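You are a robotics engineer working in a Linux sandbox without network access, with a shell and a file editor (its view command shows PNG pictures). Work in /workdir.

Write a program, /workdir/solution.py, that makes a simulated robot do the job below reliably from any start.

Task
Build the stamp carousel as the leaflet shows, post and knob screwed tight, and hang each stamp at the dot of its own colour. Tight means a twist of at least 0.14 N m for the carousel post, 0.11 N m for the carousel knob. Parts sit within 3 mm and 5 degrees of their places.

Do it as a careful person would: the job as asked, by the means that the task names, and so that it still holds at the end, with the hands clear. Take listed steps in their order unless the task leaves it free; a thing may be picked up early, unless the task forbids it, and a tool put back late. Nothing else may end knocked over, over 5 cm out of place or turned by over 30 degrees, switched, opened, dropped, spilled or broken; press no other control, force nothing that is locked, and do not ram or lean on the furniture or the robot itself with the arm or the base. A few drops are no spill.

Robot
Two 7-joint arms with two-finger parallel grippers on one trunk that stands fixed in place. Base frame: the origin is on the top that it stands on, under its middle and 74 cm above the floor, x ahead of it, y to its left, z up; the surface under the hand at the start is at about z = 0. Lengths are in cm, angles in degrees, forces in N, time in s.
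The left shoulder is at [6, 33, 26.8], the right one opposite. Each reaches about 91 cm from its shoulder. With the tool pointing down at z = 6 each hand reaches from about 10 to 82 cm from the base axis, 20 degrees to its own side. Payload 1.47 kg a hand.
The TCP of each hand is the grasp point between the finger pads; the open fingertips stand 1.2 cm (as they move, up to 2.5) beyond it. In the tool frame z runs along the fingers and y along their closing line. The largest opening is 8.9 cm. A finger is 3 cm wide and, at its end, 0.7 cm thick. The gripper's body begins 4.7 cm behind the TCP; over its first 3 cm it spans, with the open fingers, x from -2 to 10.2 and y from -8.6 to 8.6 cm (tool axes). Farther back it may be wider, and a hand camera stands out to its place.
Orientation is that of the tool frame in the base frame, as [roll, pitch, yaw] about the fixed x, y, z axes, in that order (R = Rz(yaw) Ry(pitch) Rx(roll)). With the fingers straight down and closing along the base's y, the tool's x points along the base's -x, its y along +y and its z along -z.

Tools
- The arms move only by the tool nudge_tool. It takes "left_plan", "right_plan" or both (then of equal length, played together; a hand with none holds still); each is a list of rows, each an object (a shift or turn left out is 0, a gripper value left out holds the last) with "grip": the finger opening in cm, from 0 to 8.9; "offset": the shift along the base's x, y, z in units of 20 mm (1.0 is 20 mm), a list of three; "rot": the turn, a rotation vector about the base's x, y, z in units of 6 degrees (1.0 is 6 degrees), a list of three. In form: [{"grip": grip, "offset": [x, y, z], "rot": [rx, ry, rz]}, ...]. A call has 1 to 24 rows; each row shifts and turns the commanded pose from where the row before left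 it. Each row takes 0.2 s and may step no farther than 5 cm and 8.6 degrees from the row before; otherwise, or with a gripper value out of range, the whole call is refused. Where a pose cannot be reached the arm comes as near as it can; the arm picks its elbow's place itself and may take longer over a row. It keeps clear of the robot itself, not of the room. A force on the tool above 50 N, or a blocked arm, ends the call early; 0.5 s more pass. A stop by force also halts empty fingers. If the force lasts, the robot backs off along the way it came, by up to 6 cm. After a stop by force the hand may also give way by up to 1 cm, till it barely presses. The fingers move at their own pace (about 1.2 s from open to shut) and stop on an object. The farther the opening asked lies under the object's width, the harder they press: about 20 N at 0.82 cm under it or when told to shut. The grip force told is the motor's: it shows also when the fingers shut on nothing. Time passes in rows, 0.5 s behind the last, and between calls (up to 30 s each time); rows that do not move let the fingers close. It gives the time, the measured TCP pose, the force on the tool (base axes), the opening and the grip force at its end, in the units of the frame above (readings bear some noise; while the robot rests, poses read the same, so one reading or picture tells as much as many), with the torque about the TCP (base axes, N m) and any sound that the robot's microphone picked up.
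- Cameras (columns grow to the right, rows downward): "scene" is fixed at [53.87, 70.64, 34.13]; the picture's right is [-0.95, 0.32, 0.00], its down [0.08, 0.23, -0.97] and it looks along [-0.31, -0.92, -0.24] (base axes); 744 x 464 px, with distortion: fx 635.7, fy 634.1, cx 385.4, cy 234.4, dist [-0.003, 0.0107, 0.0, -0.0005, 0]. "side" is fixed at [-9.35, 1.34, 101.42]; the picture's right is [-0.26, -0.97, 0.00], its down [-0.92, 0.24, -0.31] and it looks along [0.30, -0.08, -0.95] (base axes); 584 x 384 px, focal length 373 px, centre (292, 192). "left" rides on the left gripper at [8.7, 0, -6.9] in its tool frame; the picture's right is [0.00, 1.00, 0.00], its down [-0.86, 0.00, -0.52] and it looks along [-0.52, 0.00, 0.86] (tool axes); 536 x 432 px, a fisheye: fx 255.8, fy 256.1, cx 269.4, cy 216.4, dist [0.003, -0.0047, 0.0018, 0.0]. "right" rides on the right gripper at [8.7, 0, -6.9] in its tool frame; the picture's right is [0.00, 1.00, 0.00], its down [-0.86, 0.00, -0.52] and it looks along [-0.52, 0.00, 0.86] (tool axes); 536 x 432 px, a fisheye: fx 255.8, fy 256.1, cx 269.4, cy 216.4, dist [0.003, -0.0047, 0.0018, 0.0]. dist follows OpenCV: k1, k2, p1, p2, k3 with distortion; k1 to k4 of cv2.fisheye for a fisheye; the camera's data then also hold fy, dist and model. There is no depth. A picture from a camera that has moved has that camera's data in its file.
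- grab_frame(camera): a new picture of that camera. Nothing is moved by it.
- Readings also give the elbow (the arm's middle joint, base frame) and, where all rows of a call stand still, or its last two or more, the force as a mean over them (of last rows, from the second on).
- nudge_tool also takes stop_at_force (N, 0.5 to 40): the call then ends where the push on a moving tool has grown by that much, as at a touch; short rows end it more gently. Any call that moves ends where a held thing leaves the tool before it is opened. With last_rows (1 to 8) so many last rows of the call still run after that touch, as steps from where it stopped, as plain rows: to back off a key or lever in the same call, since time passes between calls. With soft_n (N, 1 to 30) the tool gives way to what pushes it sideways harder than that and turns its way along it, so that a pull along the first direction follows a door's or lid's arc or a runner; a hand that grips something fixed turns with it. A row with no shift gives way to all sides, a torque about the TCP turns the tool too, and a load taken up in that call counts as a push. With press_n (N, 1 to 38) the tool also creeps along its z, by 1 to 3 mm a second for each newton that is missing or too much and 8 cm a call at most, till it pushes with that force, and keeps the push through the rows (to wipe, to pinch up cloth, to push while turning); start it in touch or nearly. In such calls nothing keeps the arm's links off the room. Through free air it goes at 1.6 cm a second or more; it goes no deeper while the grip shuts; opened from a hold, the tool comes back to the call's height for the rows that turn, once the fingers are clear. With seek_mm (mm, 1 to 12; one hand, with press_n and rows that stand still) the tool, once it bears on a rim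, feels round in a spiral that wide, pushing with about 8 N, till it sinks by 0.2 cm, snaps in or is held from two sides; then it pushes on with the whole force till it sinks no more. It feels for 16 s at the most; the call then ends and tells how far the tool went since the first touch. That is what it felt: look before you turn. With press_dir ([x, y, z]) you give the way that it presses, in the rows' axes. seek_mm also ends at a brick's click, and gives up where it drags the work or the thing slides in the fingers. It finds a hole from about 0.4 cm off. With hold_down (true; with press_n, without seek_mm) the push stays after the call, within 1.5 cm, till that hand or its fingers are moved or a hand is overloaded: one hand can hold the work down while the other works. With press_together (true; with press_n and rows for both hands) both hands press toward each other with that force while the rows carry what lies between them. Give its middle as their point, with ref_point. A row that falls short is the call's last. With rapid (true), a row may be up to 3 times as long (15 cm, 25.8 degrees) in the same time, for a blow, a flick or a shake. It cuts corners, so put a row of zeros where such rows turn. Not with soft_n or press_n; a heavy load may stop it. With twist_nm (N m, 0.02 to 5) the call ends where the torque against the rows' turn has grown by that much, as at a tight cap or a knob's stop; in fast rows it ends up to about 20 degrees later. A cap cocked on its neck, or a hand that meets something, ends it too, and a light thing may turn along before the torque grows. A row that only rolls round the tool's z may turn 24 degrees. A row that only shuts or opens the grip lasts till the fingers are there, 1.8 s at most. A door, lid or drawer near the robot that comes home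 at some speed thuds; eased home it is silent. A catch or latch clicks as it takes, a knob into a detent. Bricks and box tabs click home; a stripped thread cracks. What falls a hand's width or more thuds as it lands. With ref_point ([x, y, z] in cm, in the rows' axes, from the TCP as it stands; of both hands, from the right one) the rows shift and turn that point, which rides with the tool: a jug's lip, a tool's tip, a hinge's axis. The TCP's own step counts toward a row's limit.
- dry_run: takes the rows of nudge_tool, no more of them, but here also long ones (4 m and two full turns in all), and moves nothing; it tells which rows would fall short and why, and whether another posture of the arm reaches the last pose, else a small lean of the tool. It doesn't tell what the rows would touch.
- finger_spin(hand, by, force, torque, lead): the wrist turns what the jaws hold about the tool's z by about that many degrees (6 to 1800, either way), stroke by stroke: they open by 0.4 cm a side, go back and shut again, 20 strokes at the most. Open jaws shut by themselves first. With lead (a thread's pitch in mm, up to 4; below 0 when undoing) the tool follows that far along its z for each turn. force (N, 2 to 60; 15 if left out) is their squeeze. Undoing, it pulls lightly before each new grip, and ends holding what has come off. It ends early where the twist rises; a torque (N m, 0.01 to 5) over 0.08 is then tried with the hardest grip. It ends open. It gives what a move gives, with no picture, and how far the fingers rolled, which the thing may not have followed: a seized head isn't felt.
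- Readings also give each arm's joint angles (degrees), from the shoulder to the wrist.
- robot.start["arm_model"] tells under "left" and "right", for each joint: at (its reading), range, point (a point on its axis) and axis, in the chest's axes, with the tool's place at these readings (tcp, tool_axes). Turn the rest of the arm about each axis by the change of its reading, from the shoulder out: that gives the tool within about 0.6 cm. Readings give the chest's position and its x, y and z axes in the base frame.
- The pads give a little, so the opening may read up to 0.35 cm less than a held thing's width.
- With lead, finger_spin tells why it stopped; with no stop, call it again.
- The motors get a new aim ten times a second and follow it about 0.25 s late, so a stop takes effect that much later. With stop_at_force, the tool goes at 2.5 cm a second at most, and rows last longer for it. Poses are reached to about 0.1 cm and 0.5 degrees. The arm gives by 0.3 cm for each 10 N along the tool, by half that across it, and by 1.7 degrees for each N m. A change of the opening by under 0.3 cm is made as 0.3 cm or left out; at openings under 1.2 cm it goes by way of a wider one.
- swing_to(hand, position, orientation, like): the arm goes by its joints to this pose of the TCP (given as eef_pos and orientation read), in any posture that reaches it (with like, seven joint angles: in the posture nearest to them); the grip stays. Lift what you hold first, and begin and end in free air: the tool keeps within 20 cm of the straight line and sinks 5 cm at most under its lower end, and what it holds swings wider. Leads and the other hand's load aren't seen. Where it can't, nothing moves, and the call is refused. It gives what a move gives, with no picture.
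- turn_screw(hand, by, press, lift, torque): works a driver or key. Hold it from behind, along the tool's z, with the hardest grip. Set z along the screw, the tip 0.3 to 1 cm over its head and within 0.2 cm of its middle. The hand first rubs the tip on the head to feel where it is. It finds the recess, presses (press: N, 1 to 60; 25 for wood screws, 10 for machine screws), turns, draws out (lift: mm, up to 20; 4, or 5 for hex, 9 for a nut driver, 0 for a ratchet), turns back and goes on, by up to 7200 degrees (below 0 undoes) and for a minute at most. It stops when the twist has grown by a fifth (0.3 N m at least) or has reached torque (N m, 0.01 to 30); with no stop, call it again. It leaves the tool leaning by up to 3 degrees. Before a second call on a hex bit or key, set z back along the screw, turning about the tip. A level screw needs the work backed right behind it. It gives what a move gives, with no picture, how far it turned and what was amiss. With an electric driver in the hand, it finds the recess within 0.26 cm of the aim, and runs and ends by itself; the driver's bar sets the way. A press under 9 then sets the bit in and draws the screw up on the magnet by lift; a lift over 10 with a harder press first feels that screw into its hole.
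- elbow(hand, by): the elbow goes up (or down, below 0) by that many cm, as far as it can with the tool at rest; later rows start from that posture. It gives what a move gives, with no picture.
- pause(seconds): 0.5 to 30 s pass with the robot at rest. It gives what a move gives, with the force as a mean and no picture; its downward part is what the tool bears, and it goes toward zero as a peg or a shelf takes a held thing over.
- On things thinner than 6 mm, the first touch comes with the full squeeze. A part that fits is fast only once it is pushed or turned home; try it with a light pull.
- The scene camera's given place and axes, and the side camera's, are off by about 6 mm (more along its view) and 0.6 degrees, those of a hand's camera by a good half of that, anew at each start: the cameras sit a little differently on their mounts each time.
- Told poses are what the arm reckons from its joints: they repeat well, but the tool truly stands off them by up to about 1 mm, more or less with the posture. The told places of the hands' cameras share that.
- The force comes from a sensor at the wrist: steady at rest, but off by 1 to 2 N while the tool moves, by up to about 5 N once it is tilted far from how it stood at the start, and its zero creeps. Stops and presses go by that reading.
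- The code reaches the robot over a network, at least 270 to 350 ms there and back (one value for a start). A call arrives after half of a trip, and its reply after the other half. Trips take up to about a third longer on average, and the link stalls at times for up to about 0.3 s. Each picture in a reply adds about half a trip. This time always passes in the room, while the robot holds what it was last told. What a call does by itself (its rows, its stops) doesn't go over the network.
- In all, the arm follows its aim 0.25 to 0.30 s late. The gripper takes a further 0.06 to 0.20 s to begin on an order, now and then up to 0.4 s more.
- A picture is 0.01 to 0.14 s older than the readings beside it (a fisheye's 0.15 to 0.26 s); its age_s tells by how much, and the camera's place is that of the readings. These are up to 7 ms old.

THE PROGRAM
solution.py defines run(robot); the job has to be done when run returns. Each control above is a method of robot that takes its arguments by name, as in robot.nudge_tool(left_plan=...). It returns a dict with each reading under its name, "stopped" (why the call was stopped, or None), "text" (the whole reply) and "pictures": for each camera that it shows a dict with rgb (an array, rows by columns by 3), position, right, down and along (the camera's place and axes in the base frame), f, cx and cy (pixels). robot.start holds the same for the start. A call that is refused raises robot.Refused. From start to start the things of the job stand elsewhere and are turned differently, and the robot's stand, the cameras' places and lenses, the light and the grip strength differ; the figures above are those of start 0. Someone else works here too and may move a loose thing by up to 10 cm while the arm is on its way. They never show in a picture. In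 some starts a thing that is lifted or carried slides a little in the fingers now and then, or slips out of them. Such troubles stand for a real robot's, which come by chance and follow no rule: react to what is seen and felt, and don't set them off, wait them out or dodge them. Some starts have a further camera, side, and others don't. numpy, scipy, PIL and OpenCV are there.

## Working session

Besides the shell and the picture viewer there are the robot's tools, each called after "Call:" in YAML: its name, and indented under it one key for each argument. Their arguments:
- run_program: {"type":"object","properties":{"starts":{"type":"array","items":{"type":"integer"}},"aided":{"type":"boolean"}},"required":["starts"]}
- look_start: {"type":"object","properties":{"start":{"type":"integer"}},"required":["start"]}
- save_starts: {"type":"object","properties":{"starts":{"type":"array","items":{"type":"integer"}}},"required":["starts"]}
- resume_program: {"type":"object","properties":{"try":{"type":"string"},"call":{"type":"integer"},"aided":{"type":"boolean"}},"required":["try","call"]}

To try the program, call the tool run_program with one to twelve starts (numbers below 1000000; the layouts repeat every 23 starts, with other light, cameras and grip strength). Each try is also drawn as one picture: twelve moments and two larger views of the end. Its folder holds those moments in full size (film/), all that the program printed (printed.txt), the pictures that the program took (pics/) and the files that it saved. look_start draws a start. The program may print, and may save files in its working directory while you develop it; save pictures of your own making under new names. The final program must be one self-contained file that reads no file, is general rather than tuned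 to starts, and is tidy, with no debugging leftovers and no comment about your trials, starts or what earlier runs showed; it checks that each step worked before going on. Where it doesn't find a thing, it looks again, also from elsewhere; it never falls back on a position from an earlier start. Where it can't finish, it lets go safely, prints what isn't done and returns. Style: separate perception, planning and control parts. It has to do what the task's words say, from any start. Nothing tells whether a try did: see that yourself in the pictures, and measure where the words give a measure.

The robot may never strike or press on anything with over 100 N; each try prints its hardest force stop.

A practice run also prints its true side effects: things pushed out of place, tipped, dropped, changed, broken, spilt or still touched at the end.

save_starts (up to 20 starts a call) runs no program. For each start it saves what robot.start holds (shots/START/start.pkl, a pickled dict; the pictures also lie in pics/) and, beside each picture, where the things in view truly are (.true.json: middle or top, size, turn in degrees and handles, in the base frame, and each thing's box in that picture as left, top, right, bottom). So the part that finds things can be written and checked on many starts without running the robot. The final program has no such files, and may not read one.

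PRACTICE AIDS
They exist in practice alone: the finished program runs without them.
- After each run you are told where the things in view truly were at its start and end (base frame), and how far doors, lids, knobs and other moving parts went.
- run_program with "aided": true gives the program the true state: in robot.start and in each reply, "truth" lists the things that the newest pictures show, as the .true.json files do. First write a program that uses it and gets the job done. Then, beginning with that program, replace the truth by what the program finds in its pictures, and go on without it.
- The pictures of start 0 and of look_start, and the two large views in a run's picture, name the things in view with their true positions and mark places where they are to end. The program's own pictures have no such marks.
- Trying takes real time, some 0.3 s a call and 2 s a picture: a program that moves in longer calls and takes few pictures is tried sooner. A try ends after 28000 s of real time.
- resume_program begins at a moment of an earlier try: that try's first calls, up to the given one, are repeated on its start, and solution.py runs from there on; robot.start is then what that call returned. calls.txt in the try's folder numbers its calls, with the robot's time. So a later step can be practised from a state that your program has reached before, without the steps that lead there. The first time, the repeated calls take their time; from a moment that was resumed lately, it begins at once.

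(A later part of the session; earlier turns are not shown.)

Call:
run_program:
  starts: [131,132,133,134,135,136,137,138,140,142]

```text
start 131: the program ran to its end; ended at 1671 s after 748 calls; force stops 0; side effects: none; picture: runs/057_start131/film.png
truly, at the start (base frame, cm): carousel foot middle [35.9, -25.4, 1.4], turned -96.0 degrees; spacer tube middle [41.3, -50.4, 3.1], turned -90.0 degrees; large fork disc middle [43.2, -8.0, 1.1], turned -96.0 degrees; black knob stamp middle [23.6, -18.5, 3.4], turned 71.0 degrees; yellow knob stamp middle [12.0, -5.9, 3.4], turned 134.0 degrees; blue knob stamp middle [24.9, -34.0, 3.4], turned -94.0 degrees; orange knob stamp middle [22.0, -12.5, 3.4], turned -161.0 degrees; white knob stamp middle [11.8, -58.9, 3.4], turned 121.0 degrees; green knob stamp middle [38.6, -45.2, 3.4], turned -80.0 degrees; purple knob stamp middle [25.1, -27.8, 3.4], turned -62.0 degrees; red knob stamp middle [29.7, -1.9, 3.4], turned -122.0 degrees; small fork disc middle [35.1, -59.4, 1.1], turned -6.0 degrees; pink knob stamp middle [16.4, -52.2, 3.1], turned 150.0 degrees; teal knob stamp middle [18.2, -20.0, 3.1], turned -122.0 degrees; brown knob stamp middle [10.5, -41.3, 3.1], turned 70.0 degrees; grey knob stamp middle [19.2, 1.2, 3.1], turned 124.0 degrees
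truly, at the end (base frame, cm): carousel foot middle [35.8, -25.4, 1.4], turned -95.0 degrees; spacer tube middle [35.8, -25.4, 12.9], turned -113.0 degrees; large fork disc middle [35.8, -25.4, 8.7], turned -102.0 degrees; black knob stamp middle [29.4, -24.0, 6.7], turned -102.0 degrees; yellow knob stamp middle [30.4, -29.0, 6.7], turned -58.0 degrees; blue knob stamp middle [34.5, -31.9, 6.7], turned -14.0 degrees; orange knob stamp middle [39.4, -30.8, 6.7], turned 32.0 degrees; white knob stamp middle [42.2, -26.8, 6.7], turned 78.0 degrees; green knob stamp middle [41.2, -21.9, 6.7], turned 123.0 degrees; purple knob stamp middle [37.1, -19.0, 6.7], turned 168.0 degrees; red knob stamp middle [32.2, -20.0, 6.7], turned -147.0 degrees; small fork disc middle [35.9, -25.4, 17.1], turned -102.0 degrees; pink knob stamp middle [31.4, -24.5, 15.4], turned -102.0 degrees; teal knob stamp middle [35.0, -29.8, 15.4], turned -13.0 degrees; brown knob stamp middle [40.5, -26.5, 15.4], turned 78.0 degrees; grey knob stamp middle [36.9, -20.9, 15.4], turned 167.0 degrees
Trying to hang the brown stamp: the arm has no free way there.
The carousel is built and all stamps hang.

start 132: the program ran to its end; ended at 1587 s after 692 calls; force stops 0; side effects: none; picture: runs/057_start132/film.png
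truly, at the start (base frame, cm): carousel foot middle [36.4, -16.1, 1.4], turned -97.0 degrees; spacer tube middle [51.0, -19.1, 4.3], turned 170.0 degrees; large fork disc middle [43.5, 2.6, 1.1], turned -87.0 degrees; black knob stamp middle [23.9, -0.4, 3.4], turned -98.0 degrees; yellow knob stamp middle [17.8, 10.7, 3.4], turned 3.0 degrees; blue knob stamp middle [40.9, -30.3, 3.4], turned -47.0 degrees; orange knob stamp middle [23.6, -10.1, 3.4], turned -132.0 degrees; white knob stamp middle [14.2, -42.4, 3.4], turned -117.0 degrees; green knob stamp middle [35.5, -30.1, 3.4], turned 100.0 degrees; purple knob stamp middle [20.3, -27.2, 3.4], turned -120.0 degrees; red knob stamp middle [26.3, 7.9, 3.4], turned -90.0 degrees; small fork disc middle [47.2, -44.0, 1.1], turned -10.0 degrees; pink knob stamp middle [29.0, -48.6, 3.1], turned 14.0 degrees; teal knob stamp middle [31.5, -1.3, 3.1], turned -115.0 degrees; brown knob stamp middle [23.9, -51.6, 3.1], turned 2.0 degrees; grey knob stamp middle [14.0, 1.1, 3.1], turned -124.0 degrees
truly, at the end (base frame, cm): carousel foot middle [36.4, -16.1, 1.4], turned -100.0 degrees; spacer tube middle [36.4, -16.1, 12.9], turned 150.0 degrees; large fork disc middle [36.4, -16.1, 8.7], turned -81.0 degrees; black knob stamp middle [30.0, -17.1, 6.7], turned -81.0 degrees; yellow knob stamp middle [32.6, -21.3, 6.7], turned -36.0 degrees; blue knob stamp middle [37.4, -22.5, 6.7], turned 9.0 degrees; orange knob stamp middle [41.8, -19.9, 6.7], turned 54.0 degrees; white knob stamp middle [42.8, -15.1, 6.7], turned 100.0 degrees; green knob stamp middle [40.3, -10.7, 6.7], turned 144.0 degrees; purple knob stamp middle [35.3, -9.4, 6.7], turned -169.0 degrees; red knob stamp middle [31.0, -12.2, 6.7],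 turned -127.0 degrees; small fork disc middle [36.4, -16.1, 17.1], turned -81.0 degrees; pink knob stamp middle [31.9, -16.7, 15.4], turned -81.0 degrees; teal knob stamp middle [37.2, -20.7, 15.4], turned 9.0 degrees; brown knob stamp middle [41.0, -15.4, 15.4], turned 98.0 degrees; grey knob stamp middle [35.7, -11.6, 15.4], turned -171.0 degrees
Trying to hang the white stamp: the arm has no free way there.
Trying to hang the white stamp: the white stamp hangs off its place.
The carousel is built and all stamps hang.

start 133: the program ran to its end; ended at 1609 s after 714 calls; force stops 0; side effects: none; picture: runs/057_start133/film.png
truly, at the start (base frame, cm): carousel foot middle [30.3, -2.1, 1.4], turned -86.0 degrees; spacer tube middle [16.3, 8.9, 3.1], turned 79.0 degrees; large fork disc middle [37.7, 15.8, 1.1], turned -86.0 degrees; black knob stamp middle [25.1, 20.7, 3.4], turned -64.0 degrees; yellow knob stamp middle [6.2, 14.6, 3.4], turned -47.0 degrees; blue knob stamp middle [24.7, -16.6, 3.4], turned 8.0 degrees; orange knob stamp middle [21.0, 8.2, 3.4], turned 127.0 degrees; white knob stamp middle [21.5, -27.9, 3.4], turned -7.0 degrees; green knob stamp middle [31.1, -12.2, 3.4], turned 44.0 degrees; purple knob stamp middle [12.3, -9.2, 3.4], turned 142.0 degrees; red knob stamp middle [31.5, 27.4, 3.4], turned 174.0 degrees; small fork disc middle [49.0, -27.8, 1.1], turned 57.0 degrees; pink knob stamp middle [4.8, -13.7, 3.1], turned -60.0 degrees; teal knob stamp middle [26.3, 10.0, 3.1], turned 138.0 degrees; brown knob stamp middle [22.8, -22.8, 3.1], turned -116.0 degrees; grey knob stamp middle [9.7, 5.8, 3.1], turned -113.0 degrees
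truly, at the end (base frame, cm): carousel foot middle [30.2, -2.2, 1.4], turned -91.0 degrees; spacer tube middle [30.2, -2.2, 12.9], turned 74.0 degrees; large fork disc middle [30.2, -2.3, 8.7], turned -67.0 degrees; black knob stamp middle [24.2, -4.8, 6.7], turned -66.0 degrees; yellow knob stamp middle [27.8, -8.3, 6.7], turned -24.0 degrees; blue knob stamp middle [32.8, -8.4, 6.7], turned 23.0 degrees; orange knob stamp middle [36.3, -4.7, 6.7], turned 68.0 degrees; white knob stamp middle [36.2, 0.3, 6.7], turned 113.0 degrees; green knob stamp middle [32.6, 3.8, 6.7], turned 158.0 degrees; purple knob stamp middle [27.6, 3.8, 6.7], turned -157.0 degrees; red knob stamp middle [24.1, 0.1, 6.7], turned -112.0 degrees; small fork disc middle [30.2, -2.2, 17.1], turned -67.0 degrees; pink knob stamp middle [26.1, -4.0, 15.4], turned -68.0 degrees; teal knob stamp middle [31.9, -6.4, 15.4], turned 24.0 degrees; brown knob stamp middle [34.3, -0.4, 15.4], turned 113.0 degrees; grey knob stamp middle [28.4, 1.9, 15.4], turned -156.0 degrees
The carousel is built and all stamps hang.

start 134: the program ran to its end; ended at 2066 s after 832 calls; force stops 0; side effects: none; picture: runs/057_start134/film.png
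truly, at the start (base frame, cm): carousel foot middle [31.5, -24.8, 1.4], turned -83.0 degrees; spacer tube middle [49.9, -29.1, 3.1], turned -150.0 degrees; large fork disc middle [38.6, -3.9, 1.1], turned -85.0 degrees; black knob stamp middle [25.2, -7.2, 3.4], turned 93.0 degrees; yellow knob stamp middle [5.2, -9.1, 3.4], turned 33.0 degrees; blue knob stamp middle [33.0, -35.6, 3.4], turned 77.0 degrees; orange knob stamp middle [16.0, -29.2, 3.4], turned 138.0 degrees; white knob stamp middle [15.2, -45.7, 3.4], turned -143.0 degrees; green knob stamp middle [26.0, -48.1, 3.4], turned 124.0 degrees; purple knob stamp middle [27.5, -41.7, 3.4], turned -50.0 degrees; red knob stamp middle [11.1, -1.6, 3.4], turned -175.0 degrees; small fork disc middle [41.3, -47.0, 1.1], turned -5.0 degrees; pink knob stamp middle [21.1, -54.6, 3.1], turned 39.0 degrees; teal knob stamp middle [20.4, -17.2, 3.1], turned -59.0 degrees; brown knob stamp middle [39.1, -57.9, 3.1], turned -90.0 degrees; grey knob stamp middle [18.0, 1.1, 3.1], turned -162.0 degrees
truly, at the end (base frame, cm): carousel foot middle [31.5, -24.8, 1.4], turned -83.0 degrees; spacer tube middle [31.4, -24.8, 12.9], turned -145.0 degrees; large fork disc middle [31.4, -24.8, 8.7], turned -80.0 degrees; black knob stamp middle [24.9, -25.9, 6.7], turned -80.0 degrees; yellow knob stamp middle [27.7, -30.1, 6.7], turned -35.0 degrees; blue knob stamp middle [32.5, -31.3, 6.7], turned 11.0 degrees; orange knob stamp middle [36.9, -28.5, 6.7], turned 53.0 degrees; white knob stamp middle [37.9, -23.7, 6.7], turned 100.0 degrees; green knob stamp middle [35.2, -19.5, 6.7], turned 145.0 degrees; purple knob stamp middle [30.3, -18.4, 6.7], turned -170.0 degrees; red knob stamp middle [26.2, -21.1, 6.7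], turned -125.0 degrees; small fork disc middle [31.4, -24.8, 17.1], turned -81.0 degrees; pink knob stamp middle [27.0, -25.5, 15.4], turned -80.0 degrees; teal knob stamp middle [32.2, -29.4, 15.4], turned 8.0 degrees; brown knob stamp middle [36.0, -24.0, 15.4], turned 100.0 degrees; grey knob stamp middle [30.7, -20.1, 15.4], turned -170.0 degrees
Trying to hang the purple stamp: the part slipped out of the fingers.
Trying to hang the teal stamp: the teal stamp hangs off its place.
Trying to hang the grey stamp: the grey stamp hangs off its place.
Trying to hang the grey stamp: the grey stamp hangs off its place.
The carousel is built and all stamps hang.

start 135: the program ran to its end; ended at 1618 s after 729 calls; force stops 0; side effects: none; picture: runs/057_start135/film.png
truly, at the start (base frame, cm): carousel foot middle [33.7, -29.3, 1.4], turned -82.0 degrees; spacer tube middle [44.8, -27.9, 3.1], turned 72.0 degrees; large fork disc middle [41.1, -10.6, 1.1], turned -81.0 degrees; black knob stamp middle [28.0, -10.2, 3.4], turned -136.0 degrees; yellow knob stamp middle [10.4, -5.8, 3.4], turned 105.0 degrees; blue knob stamp middle [29.5, -41.7, 3.4], turned 170.0 degrees; orange knob stamp middle [19.9, -26.4, 3.4], turned 10.0 degrees; white knob stamp middle [19.9, -59.2, 3.4], turned 35.0 degrees; green knob stamp middle [30.6, -55.6, 3.4], turned 147.0 degrees; purple knob stamp middle [15.0, -47.8, 3.4], turned -72.0 degrees; red knob stamp middle [16.3, -5.3, 3.4], turned -3.0 degrees; small fork disc middle [46.6, -51.6, 1.1], turned -121.0 degrees; pink knob stamp middle [23.0, -42.6, 3.1], turned -119.0 degrees; teal knob stamp middle [27.2, -20.1, 3.1], turned -53.0 degrees; brown knob stamp middle [34.2, -61.3, 3.1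], turned 4.0 degrees; grey knob stamp middle [4.4, -20.6, 3.1], turned 69.0 degrees
truly, at the end (base frame, cm): carousel foot middle [33.8, -29.3, 1.4], turned -85.0 degrees; spacer tube middle [33.8, -29.2, 12.9], turned 53.0 degrees; large fork disc middle [33.8, -29.2, 8.7], turned -82.0 degrees; black knob stamp middle [27.4, -30.1, 6.7], turned -81.0 degrees; yellow knob stamp middle [29.9, -34.5, 6.7], turned -38.0 degrees; blue knob stamp middle [34.8, -35.7, 6.7], turned 8.0 degrees; orange knob stamp middle [39.1, -33.2, 6.7], turned 52.0 degrees; white knob stamp middle [40.4, -28.3, 6.7], turned 98.0 degrees; green knob stamp middle [37.8, -24.0, 6.7], turned 143.0 degrees; purple knob stamp middle [32.9, -22.7, 6.7], turned -173.0 degrees; red knob stamp middle [28.7, -25.3, 6.7], turned -127.0 degrees; small fork disc middle [33.8, -29.3, 17.1], turned -81.0 degrees; pink knob stamp middle [29.4, -30.0, 15.4], turned -83.0 degrees; teal knob stamp middle [34.6, -33.8, 15.4], turned 8.0 degrees; brown knob stamp middle [38.5, -28.7, 15.4], turned 98.0 degrees; grey knob stamp middle [33.1, -24.6, 15.4], turned -172.0 degrees
Trying to hang the yellow stamp: the yellow stamp hangs off its place.
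The carousel is built and all stamps hang.

start 136: the program ran to its end; ended at 1735 s after 772 calls; force stops 0; side effects: none; picture: runs/057_start136/film.png
truly, at the start (base frame, cm): carousel foot middle [37.1, -41.3, 1.4], turned -81.0 degrees; spacer tube middle [24.9, -37.1, 3.1], turned -174.0 degrees; large fork disc middle [42.4, -22.8, 1.1], turned -73.0 degrees; black knob stamp middle [28.7, -18.6, 3.4], turned -114.0 degrees; yellow knob stamp middle [12.6, -6.2, 3.4], turned 116.0 degrees; blue knob stamp middle [24.8, -45.0, 3.4], turned 33.0 degrees; orange knob stamp middle [23.4, -28.5, 3.4], turned 67.0 degrees; white knob stamp middle [12.1, -60.8, 3.4], turned -139.0 degrees; green knob stamp middle [28.7, -50.8, 3.4], turned -79.0 degrees; purple knob stamp middle [14.1, -41.7, 3.4], turned 2.0 degrees; red knob stamp middle [37.4, -8.6, 3.4], turned 65.0 degrees; small fork disc middle [47.9, -61.5, 1.1], turned -88.0 degrees; pink knob stamp middle [28.0, -61.3, 3.1], turned -178.0 degrees; teal knob stamp middle [29.3, -30.2, 3.1], turned -77.0 degrees; brown knob stamp middle [36.4, -66.9, 3.1], turned 178.0 degrees; grey knob stamp middle [14.1, -22.7, 3.1], turned 101.0 degrees
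truly, at the end (base frame, cm): carousel foot middle [37.1, -41.3, 1.4], turned -81.0 degrees; spacer tube middle [37.1, -41.3, 12.9], turned 163.0 degrees; large fork disc middle [37.1, -41.3, 8.7], turned -102.0 degrees; black knob stamp middle [30.7, -40.0, 6.7], turned -103.0 degrees; yellow knob stamp middle [31.5, -44.8, 6.7], turned -59.0 degrees; blue knob stamp middle [35.6, -47.6, 6.7], turned -12.0 degrees; orange knob stamp middle [40.7, -46.8, 6.7], turned 32.0 degrees; white knob stamp middle [43.5, -42.7, 6.7], turned 78.0 degrees; green knob stamp middle [42.6, -37.8, 6.7], turned 123.0 degrees; purple knob stamp middle [38.5, -34.9, 6.7], turned 168.0 degrees; red knob stamp middle [33.6, -35.7, 6.7], turned -148.0 degrees; small fork disc middle [37.1, -41.3, 17.1], turned -102.0 degrees; pink knob stamp middle [32.7, -40.4, 15.4], turned -102.0 degrees; teal knob stamp middle [36.1, -45.8, 15.4], turned -13.0 degrees; brown knob stamp middle [41.8, -42.2, 15.4], turned 77.0 degrees; grey knob stamp middle [38.1, -36.7, 15.4], turned 167.0 degrees
Trying to hang the blue stamp: the blue stamp hangs off its place.
Trying to hang the purple stamp: the purple stamp hangs off its place.
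Trying to hang the orange stamp: the orange stamp hangs off its place.
Trying to put the knob on: the knob is no longer in its place.
The carousel is built and all stamps hang.

start 137: the program ran to its end; ended at 1736 s after 787 calls; force stops 0; side effects: none; picture: runs/057_start137/film.png
truly, at the start (base frame, cm): carousel foot middle [31.1, -7.9, 1.4], turned -87.0 degrees; spacer tube middle [23.0, -35.5, 3.1], turned -128.0 degrees; large fork disc middle [38.2, 11.7, 1.1], turned -86.0 degrees; black knob stamp middle [25.8, 10.4, 3.4], turned -176.0 degrees; yellow knob stamp middle [14.3, 15.5, 3.4], turned -163.0 degrees; blue knob stamp middle [30.7, -20.3, 3.4], turned 166.0 degrees; orange knob stamp middle [19.5, 5.1, 3.4], turned -148.0 degrees; white knob stamp middle [29.0, -29.4, 3.4], turned -96.0 degrees; green knob stamp middle [30.6, -36.2, 3.4], turned 60.0 degrees; purple knob stamp middle [14.1, -20.3, 3.4], turned 58.0 degrees; red knob stamp middle [16.7, 21.3, 3.4], turned -89.0 degrees; small fork disc middle [41.1, -37.8, 1.1], turned 86.0 degrees; pink knob stamp middle [22.5, -30.2, 3.1], turned -164.0 degrees; teal knob stamp middle [26.7, 1.1, 3.1], turned -89.0 degrees; brown knob stamp middle [30.6, -41.7, 3.1], turned 0.0 degrees; grey knob stamp middle [20.7, 15.0, 3.1], turned -42.0 degrees
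truly, at the end (base frame, cm): carousel foot middle [31.1, -7.9, 1.4], turned -98.0 degrees; spacer tube middle [31.1, -7.9, 12.9], turned -177.0 degrees; large fork disc middle [31.1, -7.9, 8.7], turned -71.0 degrees; black knob stamp middle [25.0, -10.1, 6.7], turned -73.0 degrees; yellow knob stamp middle [28.2, -13.7, 6.7], turned -24.0 degrees; blue knob stamp middle [33.2, -14.2, 6.7], turned 19.0 degrees; orange knob stamp middle [37.1, -10.8, 6.7], turned 65.0 degrees; white knob stamp middle [37.3, -5.7, 6.7], turned 108.0 degrees; green knob stamp middle [34.0, -2.0, 6.7], turned 154.0 degrees; purple knob stamp middle [28.8, -1.6, 6.7], turned -162.0 degrees; red knob stamp middle [25.1, -5.1, 6.7], turned -116.0 degrees; small fork disc middle [31.1, -7.9, 17.1], turned -71.0 degrees; pink knob stamp middle [26.7, -9.3, 15.4], turned -71.0 degrees; teal knob stamp middle [32.6, -12.1, 15.4], turned 18.0 degrees; brown knob stamp middle [35.4, -6.4, 15.4], turned 106.0 degrees; grey knob stamp middle [29.6, -3.6, 15.4], turned -163.0 degrees
Trying to put the large disc on: the part slipped out of the fingers.
Trying to hang the purple stamp: the part slipped out of the fingers.
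The carousel is built and all stamps hang.

start 138: the program ran to its end; ended at 1678 s after 742 calls; force stops 0; side effects: none; picture: runs/057_start138/film.png
truly, at the start (base frame, cm): carousel foot middle [36.2, -13.7, 1.4], turned -167.0 degrees; spacer tube middle [50.0, -21.6, 3.1], turned 51.0 degrees; large fork disc middle [42.9, 8.7, 1.1], turned -83.0 degrees; black knob stamp middle [30.0, 7.7, 3.4], turned 59.0 degrees; yellow knob stamp middle [15.8, 18.9, 3.4], turned -64.0 degrees; blue knob stamp middle [35.1, -25.2, 3.4], turned -2.0 degrees; orange knob stamp middle [21.8, 1.6, 3.4], turned -119.0 degrees; white knob stamp middle [20.0, -36.1, 3.4], turned -61.0 degrees; green knob stamp middle [41.0, -28.3, 3.4], turned -12.0 degrees; purple knob stamp middle [21.3, -21.3, 3.4], turned -135.0 degrees; red knob stamp middle [29.3, 16.4, 3.4], turned 70.0 degrees; small fork disc middle [43.5, -39.8, 1.1], turned -89.0 degrees; pink knob stamp middle [27.0, -35.1, 3.1], turned 7.0 degrees; teal knob stamp middle [19.0, -4.3, 3.1], turned 63.0 degrees; brown knob stamp middle [27.7, -40.1, 3.1], turned -174.0 degrees; grey knob stamp middle [8.2, 1.1, 3.1], turned -20.0 degrees
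truly, at the end (base frame, cm): carousel foot middle [36.2, -13.7, 1.4], turned -167.0 degrees; spacer tube middle [36.2, -13.7, 12.9], turned 33.0 degrees; large fork disc middle [36.2, -13.7, 8.7], turned -81.0 degrees; black knob stamp middle [29.8, -14.7, 6.7], turned -81.0 degrees; yellow knob stamp middle [32.3, -19.1, 6.7], turned -37.0 degrees; blue knob stamp middle [37.2, -20.1, 6.7], turned 8.0 degrees; orange knob stamp middle [41.5, -17.5, 6.7], turned 54.0 degrees; white knob stamp middle [42.7, -12.6, 6.7], turned 98.0 degrees; green knob stamp middle [40.0, -8.4, 6.7], turned 145.0 degrees; purple knob stamp middle [35.1, -7.2, 6.7], turned -171.0 degrees; red knob stamp middle [30.8, -9.7, 6.7], turned -127.0 degrees; small fork disc middle [36.2, -13.7, 17.1], turned -81.0 degrees; pink knob stamp middle [31.6, -14.4, 15.4], turned -80.0 degrees; teal knob stamp middle [37.0, -18.3, 15.4], turned 9.0 degrees; brown knob stamp middle [40.8, -13.0, 15.4], turned 98.0 degrees; grey knob stamp middle [35.5, -9.3, 15.4], turned -172.0 degrees
Trying to hang the orange stamp: the orange stamp hangs off its place.
Trying to hang the green stamp: the green stamp hangs off its place.
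Trying to hang the grey stamp: the arm has no free way there.
The carousel is built and all stamps hang.

start 140: the program ran to its end; ended at 1627 s after 707 calls; force stops 0; side effects: none; picture: runs/057_start140/film.png
truly, at the start (base frame, cm): carousel foot middle [32.8, -4.4, 1.4], turned -90.0 degrees; spacer tube middle [14.2, -14.6, 3.1], turned 59.0 degrees; large fork disc middle [40.4, 12.7, 1.1], turned -93.0 degrees; black knob stamp middle [25.2, 15.8, 3.4], turned 174.0 degrees; yellow knob stamp middle [18.9, 18.3, 3.4], turned -107.0 degrees; blue knob stamp middle [27.5, -17.7, 3.4], turned 95.0 degrees; orange knob stamp middle [8.9, 10.4, 3.4], turned -27.0 degrees; white knob stamp middle [25.5, -36.7, 3.4], turned 162.0 degrees; green knob stamp middle [19.8, -11.9, 3.4], turned -61.0 degrees; purple knob stamp middle [6.4, -13.9, 3.4], turned -131.0 degrees; red knob stamp middle [25.3, 22.7, 3.4], turned -116.0 degrees; small fork disc middle [38.8, -21.9, 1.1], turned -92.0 degrees; pink knob stamp middle [18.7, -25.4, 3.1], turned -69.0 degrees; teal knob stamp middle [27.1, 9.6, 3.1], turned -121.0 degrees; brown knob stamp middle [33.9, -33.5, 3.1], turned -78.0 degrees; grey knob stamp middle [5.2, 16.1, 3.1], turned -159.0 degrees
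truly, at the end (base frame, cm): carousel foot middle [32.7, -4.4, 1.4], turned -92.0 degrees; spacer tube middle [32.8, -4.4, 12.9], turned 95.0 degrees; large fork disc middle [32.7, -4.4, 8.7], turned -64.0 degrees; black knob stamp middle [26.9, -7.3, 6.7], turned -65.0 degrees; yellow knob stamp middle [30.6, -10.6, 6.7], turned -19.0 degrees; blue knob stamp middle [35.6, -10.4, 6.7], turned 25.0 degrees; orange knob stamp middle [39.0, -6.6, 6.7], turned 70.0 degrees; white knob stamp middle [38.6, -1.6, 6.7], turned 117.0 degrees; green knob stamp middle [34.9, 1.8, 6.7], turned 161.0 degrees; purple knob stamp middle [29.9, 1.5, 6.7], turned -154.0 degrees; red knob stamp middle [26.5, -2.3, 6.7], turned -109.0 degrees; small fork disc middle [32.7, -4.4, 17.1], turned -63.0 degrees; pink knob stamp middle [28.7, -6.5, 15.4], turned -64.0 degrees; teal knob stamp middle [34.8, -8.5, 15.4], turned 27.0 degrees; brown knob stamp middle [36.9, -2.4, 15.4], turned 115.0 degrees; grey knob stamp middle [30.6, -0.4, 15.4], turned -153.0 degrees
Trying to make room round the foot: the fingers did not find the knob.
The carousel is built and all stamps hang.

start 142: the program ran to its end; ended at 1541 s after 656 calls; force stops 0; side effects: none; picture: runs/057_start142/film.png
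truly, at the start (base frame, cm): carousel foot middle [36.6, -21.4, 1.4], turned 12.0 degrees; spacer tube middle [17.5, -31.2, 3.1], turned 65.0 degrees; large fork disc middle [38.7, -0.2, 1.1], turned 179.0 degrees; black knob stamp middle [26.5, -1.7, 3.4], turned -72.0 degrees; yellow knob stamp middle [13.8, -0.6, 3.4], turned 74.0 degrees; blue knob stamp middle [26.9, -37.8, 3.4], turned -27.0 degrees; orange knob stamp middle [9.5, -13.8, 3.4], turned 153.0 degrees; white knob stamp middle [27.5, -57.3, 3.4], turned -77.0 degrees; green knob stamp middle [28.9, -44.1, 3.4], turned 163.0 degrees; purple knob stamp middle [15.2, -41.3, 3.4], turned -72.0 degrees; red knob stamp middle [24.4, 4.7, 3.4], turned -111.0 degrees; small fork disc middle [43.7, -36.9, 1.1], turned -92.0 degrees; pink knob stamp middle [26.9, -49.5, 3.1], turned -10.0 degrees; teal knob stamp middle [19.2, -13.9, 3.1], turned 159.0 degrees; brown knob stamp middle [42.0, -50.2, 3.1], turned -92.0 degrees; grey knob stamp middle [24.6, -10.5, 3.1], turned 115.0 degrees
truly, at the end (base frame, cm): carousel foot middle [36.4, -21.4, 1.4], turned 7.0 degrees; spacer tube middle [36.5, -21.4, 12.9], turned 19.0 degrees; large fork disc middle [36.4, -21.4, 8.7], turned 177.0 degrees; black knob stamp middle [36.7, -14.8, 6.7], turned 177.0 degrees; yellow knob stamp middle [31.9, -16.5, 6.7], turned -139.0 degrees; blue knob stamp middle [29.9, -21.0, 6.7], turned -93.0 degrees; orange knob stamp middle [31.6, -25.8, 6.7], turned -47.0 degrees; white knob stamp middle [36.1, -27.9, 6.7], turned -2.0 degrees; green knob stamp middle [40.8, -26.2, 6.7], turned 43.0 degrees; purple knob stamp middle [42.9, -21.7, 6.7], turned 87.0 degrees; red knob stamp middle [41.3, -16.9, 6.7], turned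 132.0 degrees; small fork disc middle [36.4, -21.4, 17.1], turned 177.0 degrees; pink knob stamp middle [36.7, -16.8, 15.4], turned 177.0 degrees; teal knob stamp middle [31.9, -21.2, 15.4], turned -93.0 degrees; brown knob stamp middle [36.1, -25.9, 15.4], turned -3.0 degrees; grey knob stamp middle [41.1, -21.6, 15.4], turned 86.0 degrees
The carousel is built and all stamps hang.
```

```bash
cd /workdir && cmp solution.py dev/solution_056.py && echo same && wc -l solution.py && python3 -m py_compile solution.py && ls -d runs/057* && ls runs/057_start137* && grep -nE "open\(|np\.load|pickle|imwrite|imread|truth" solution.py | head
```

```text
same
2583 solution.py
runs/057_start131
runs/057_start132
runs/057_start133
runs/057_start134
runs/057_start135
runs/057_start136
runs/057_start137
runs/057_start138
runs/057_start140
runs/057_start142
calls.txt
film
film.png
pics
printed.txt
solution.py
1939:    def open(self, gap):
1951:        self.open(gap)
2019:                    self.arm.open(gap)
2076:            self.arm.open(grasp.opening)
2124:        self.arm.open(grasp.opening)
2486:            self.arm.open(shape.handle.width + SPARE)
```

```bash
cd /workdir && for d in runs/057*/; do echo "== $d"; cat $d/printed.txt | cut -c1-200 | tail -20; done
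```

```text
== runs/057_start131/
Trying to hang the brown stamp: the arm has no free way there.
The carousel is built and all stamps hang.
== runs/057_start132/
Trying to hang the white stamp: the arm has no free way there.
Trying to hang the white stamp: the white stamp hangs off its place.
The carousel is built and all stamps hang.
== runs/057_start133/
The carousel is built and all stamps hang.
== runs/057_start134/
Trying to hang the purple stamp: the part slipped out of the fingers.
Trying to hang the teal stamp: the teal stamp hangs off its place.
Trying to hang the grey stamp: the grey stamp hangs off its place.
Trying to hang the grey stamp: the grey stamp hangs off its place.
The carousel is built and all stamps hang.
== runs/057_start135/
Trying to hang the yellow stamp: the yellow stamp hangs off its place.
The carousel is built and all stamps hang.
== runs/057_start136/
Trying to hang the blue stamp: the blue stamp hangs off its place.
Trying to hang the purple stamp: the purple stamp hangs off its place.
Trying to hang the orange stamp: the orange stamp hangs off its place.
Trying to put the knob on: the knob is no longer in its place.
The carousel is built and all stamps hang.
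== runs/057_start137/
Trying to put the large disc on: the part slipped out of the fingers.
Trying to hang the purple stamp: the part slipped out of the fingers.
The carousel is built and all stamps hang.
== runs/057_start138/
Trying to hang the orange stamp: the orange stamp hangs off its place.
Trying to hang the green stamp: the green stamp hangs off its place.
Trying to hang the grey stamp: the arm has no free way there.
The carousel is built and all stamps hang.
== runs/057_start140/
Trying to make room round the foot: the fingers did not find the knob.
The carousel is built and all stamps hang.
== runs/057_start142/
The carousel is built and all stamps hang.
```

View /workdir/runs/057_start137/film.png

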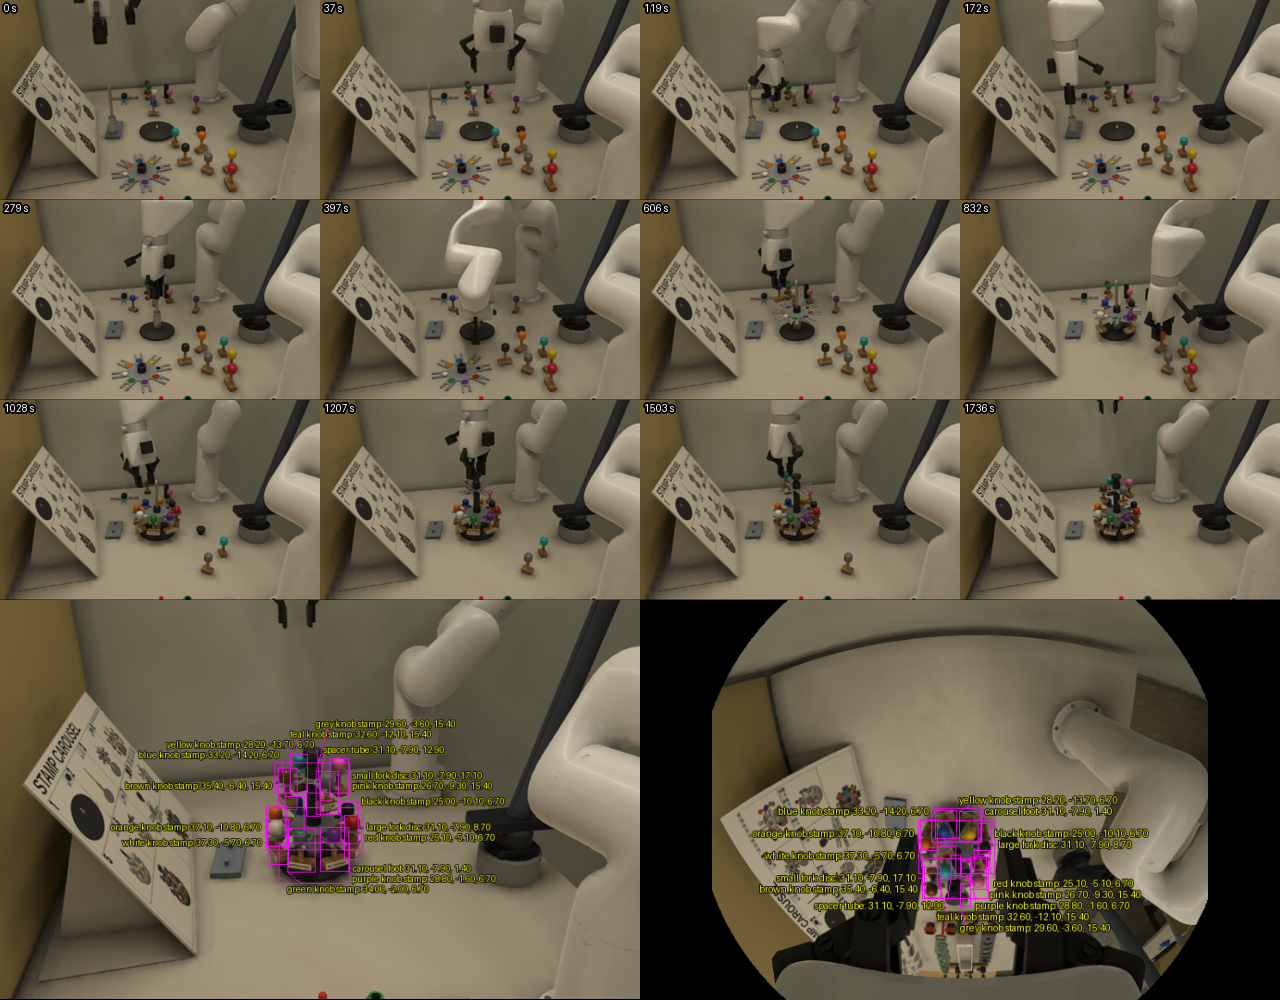

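```bash
cd /workdir && for d in runs/057*/; do cmp solution.py $d/solution.py && echo "$d same"; done
```

```text
runs/057_start131/ same
runs/057_start132/ same
runs/057_start133/ same
runs/057_start134/ same
runs/057_start135/ same
runs/057_start136/ same
runs/057_start137/ same
runs/057_start138/ same
runs/057_start140/ same
runs/057_start142/ same
```

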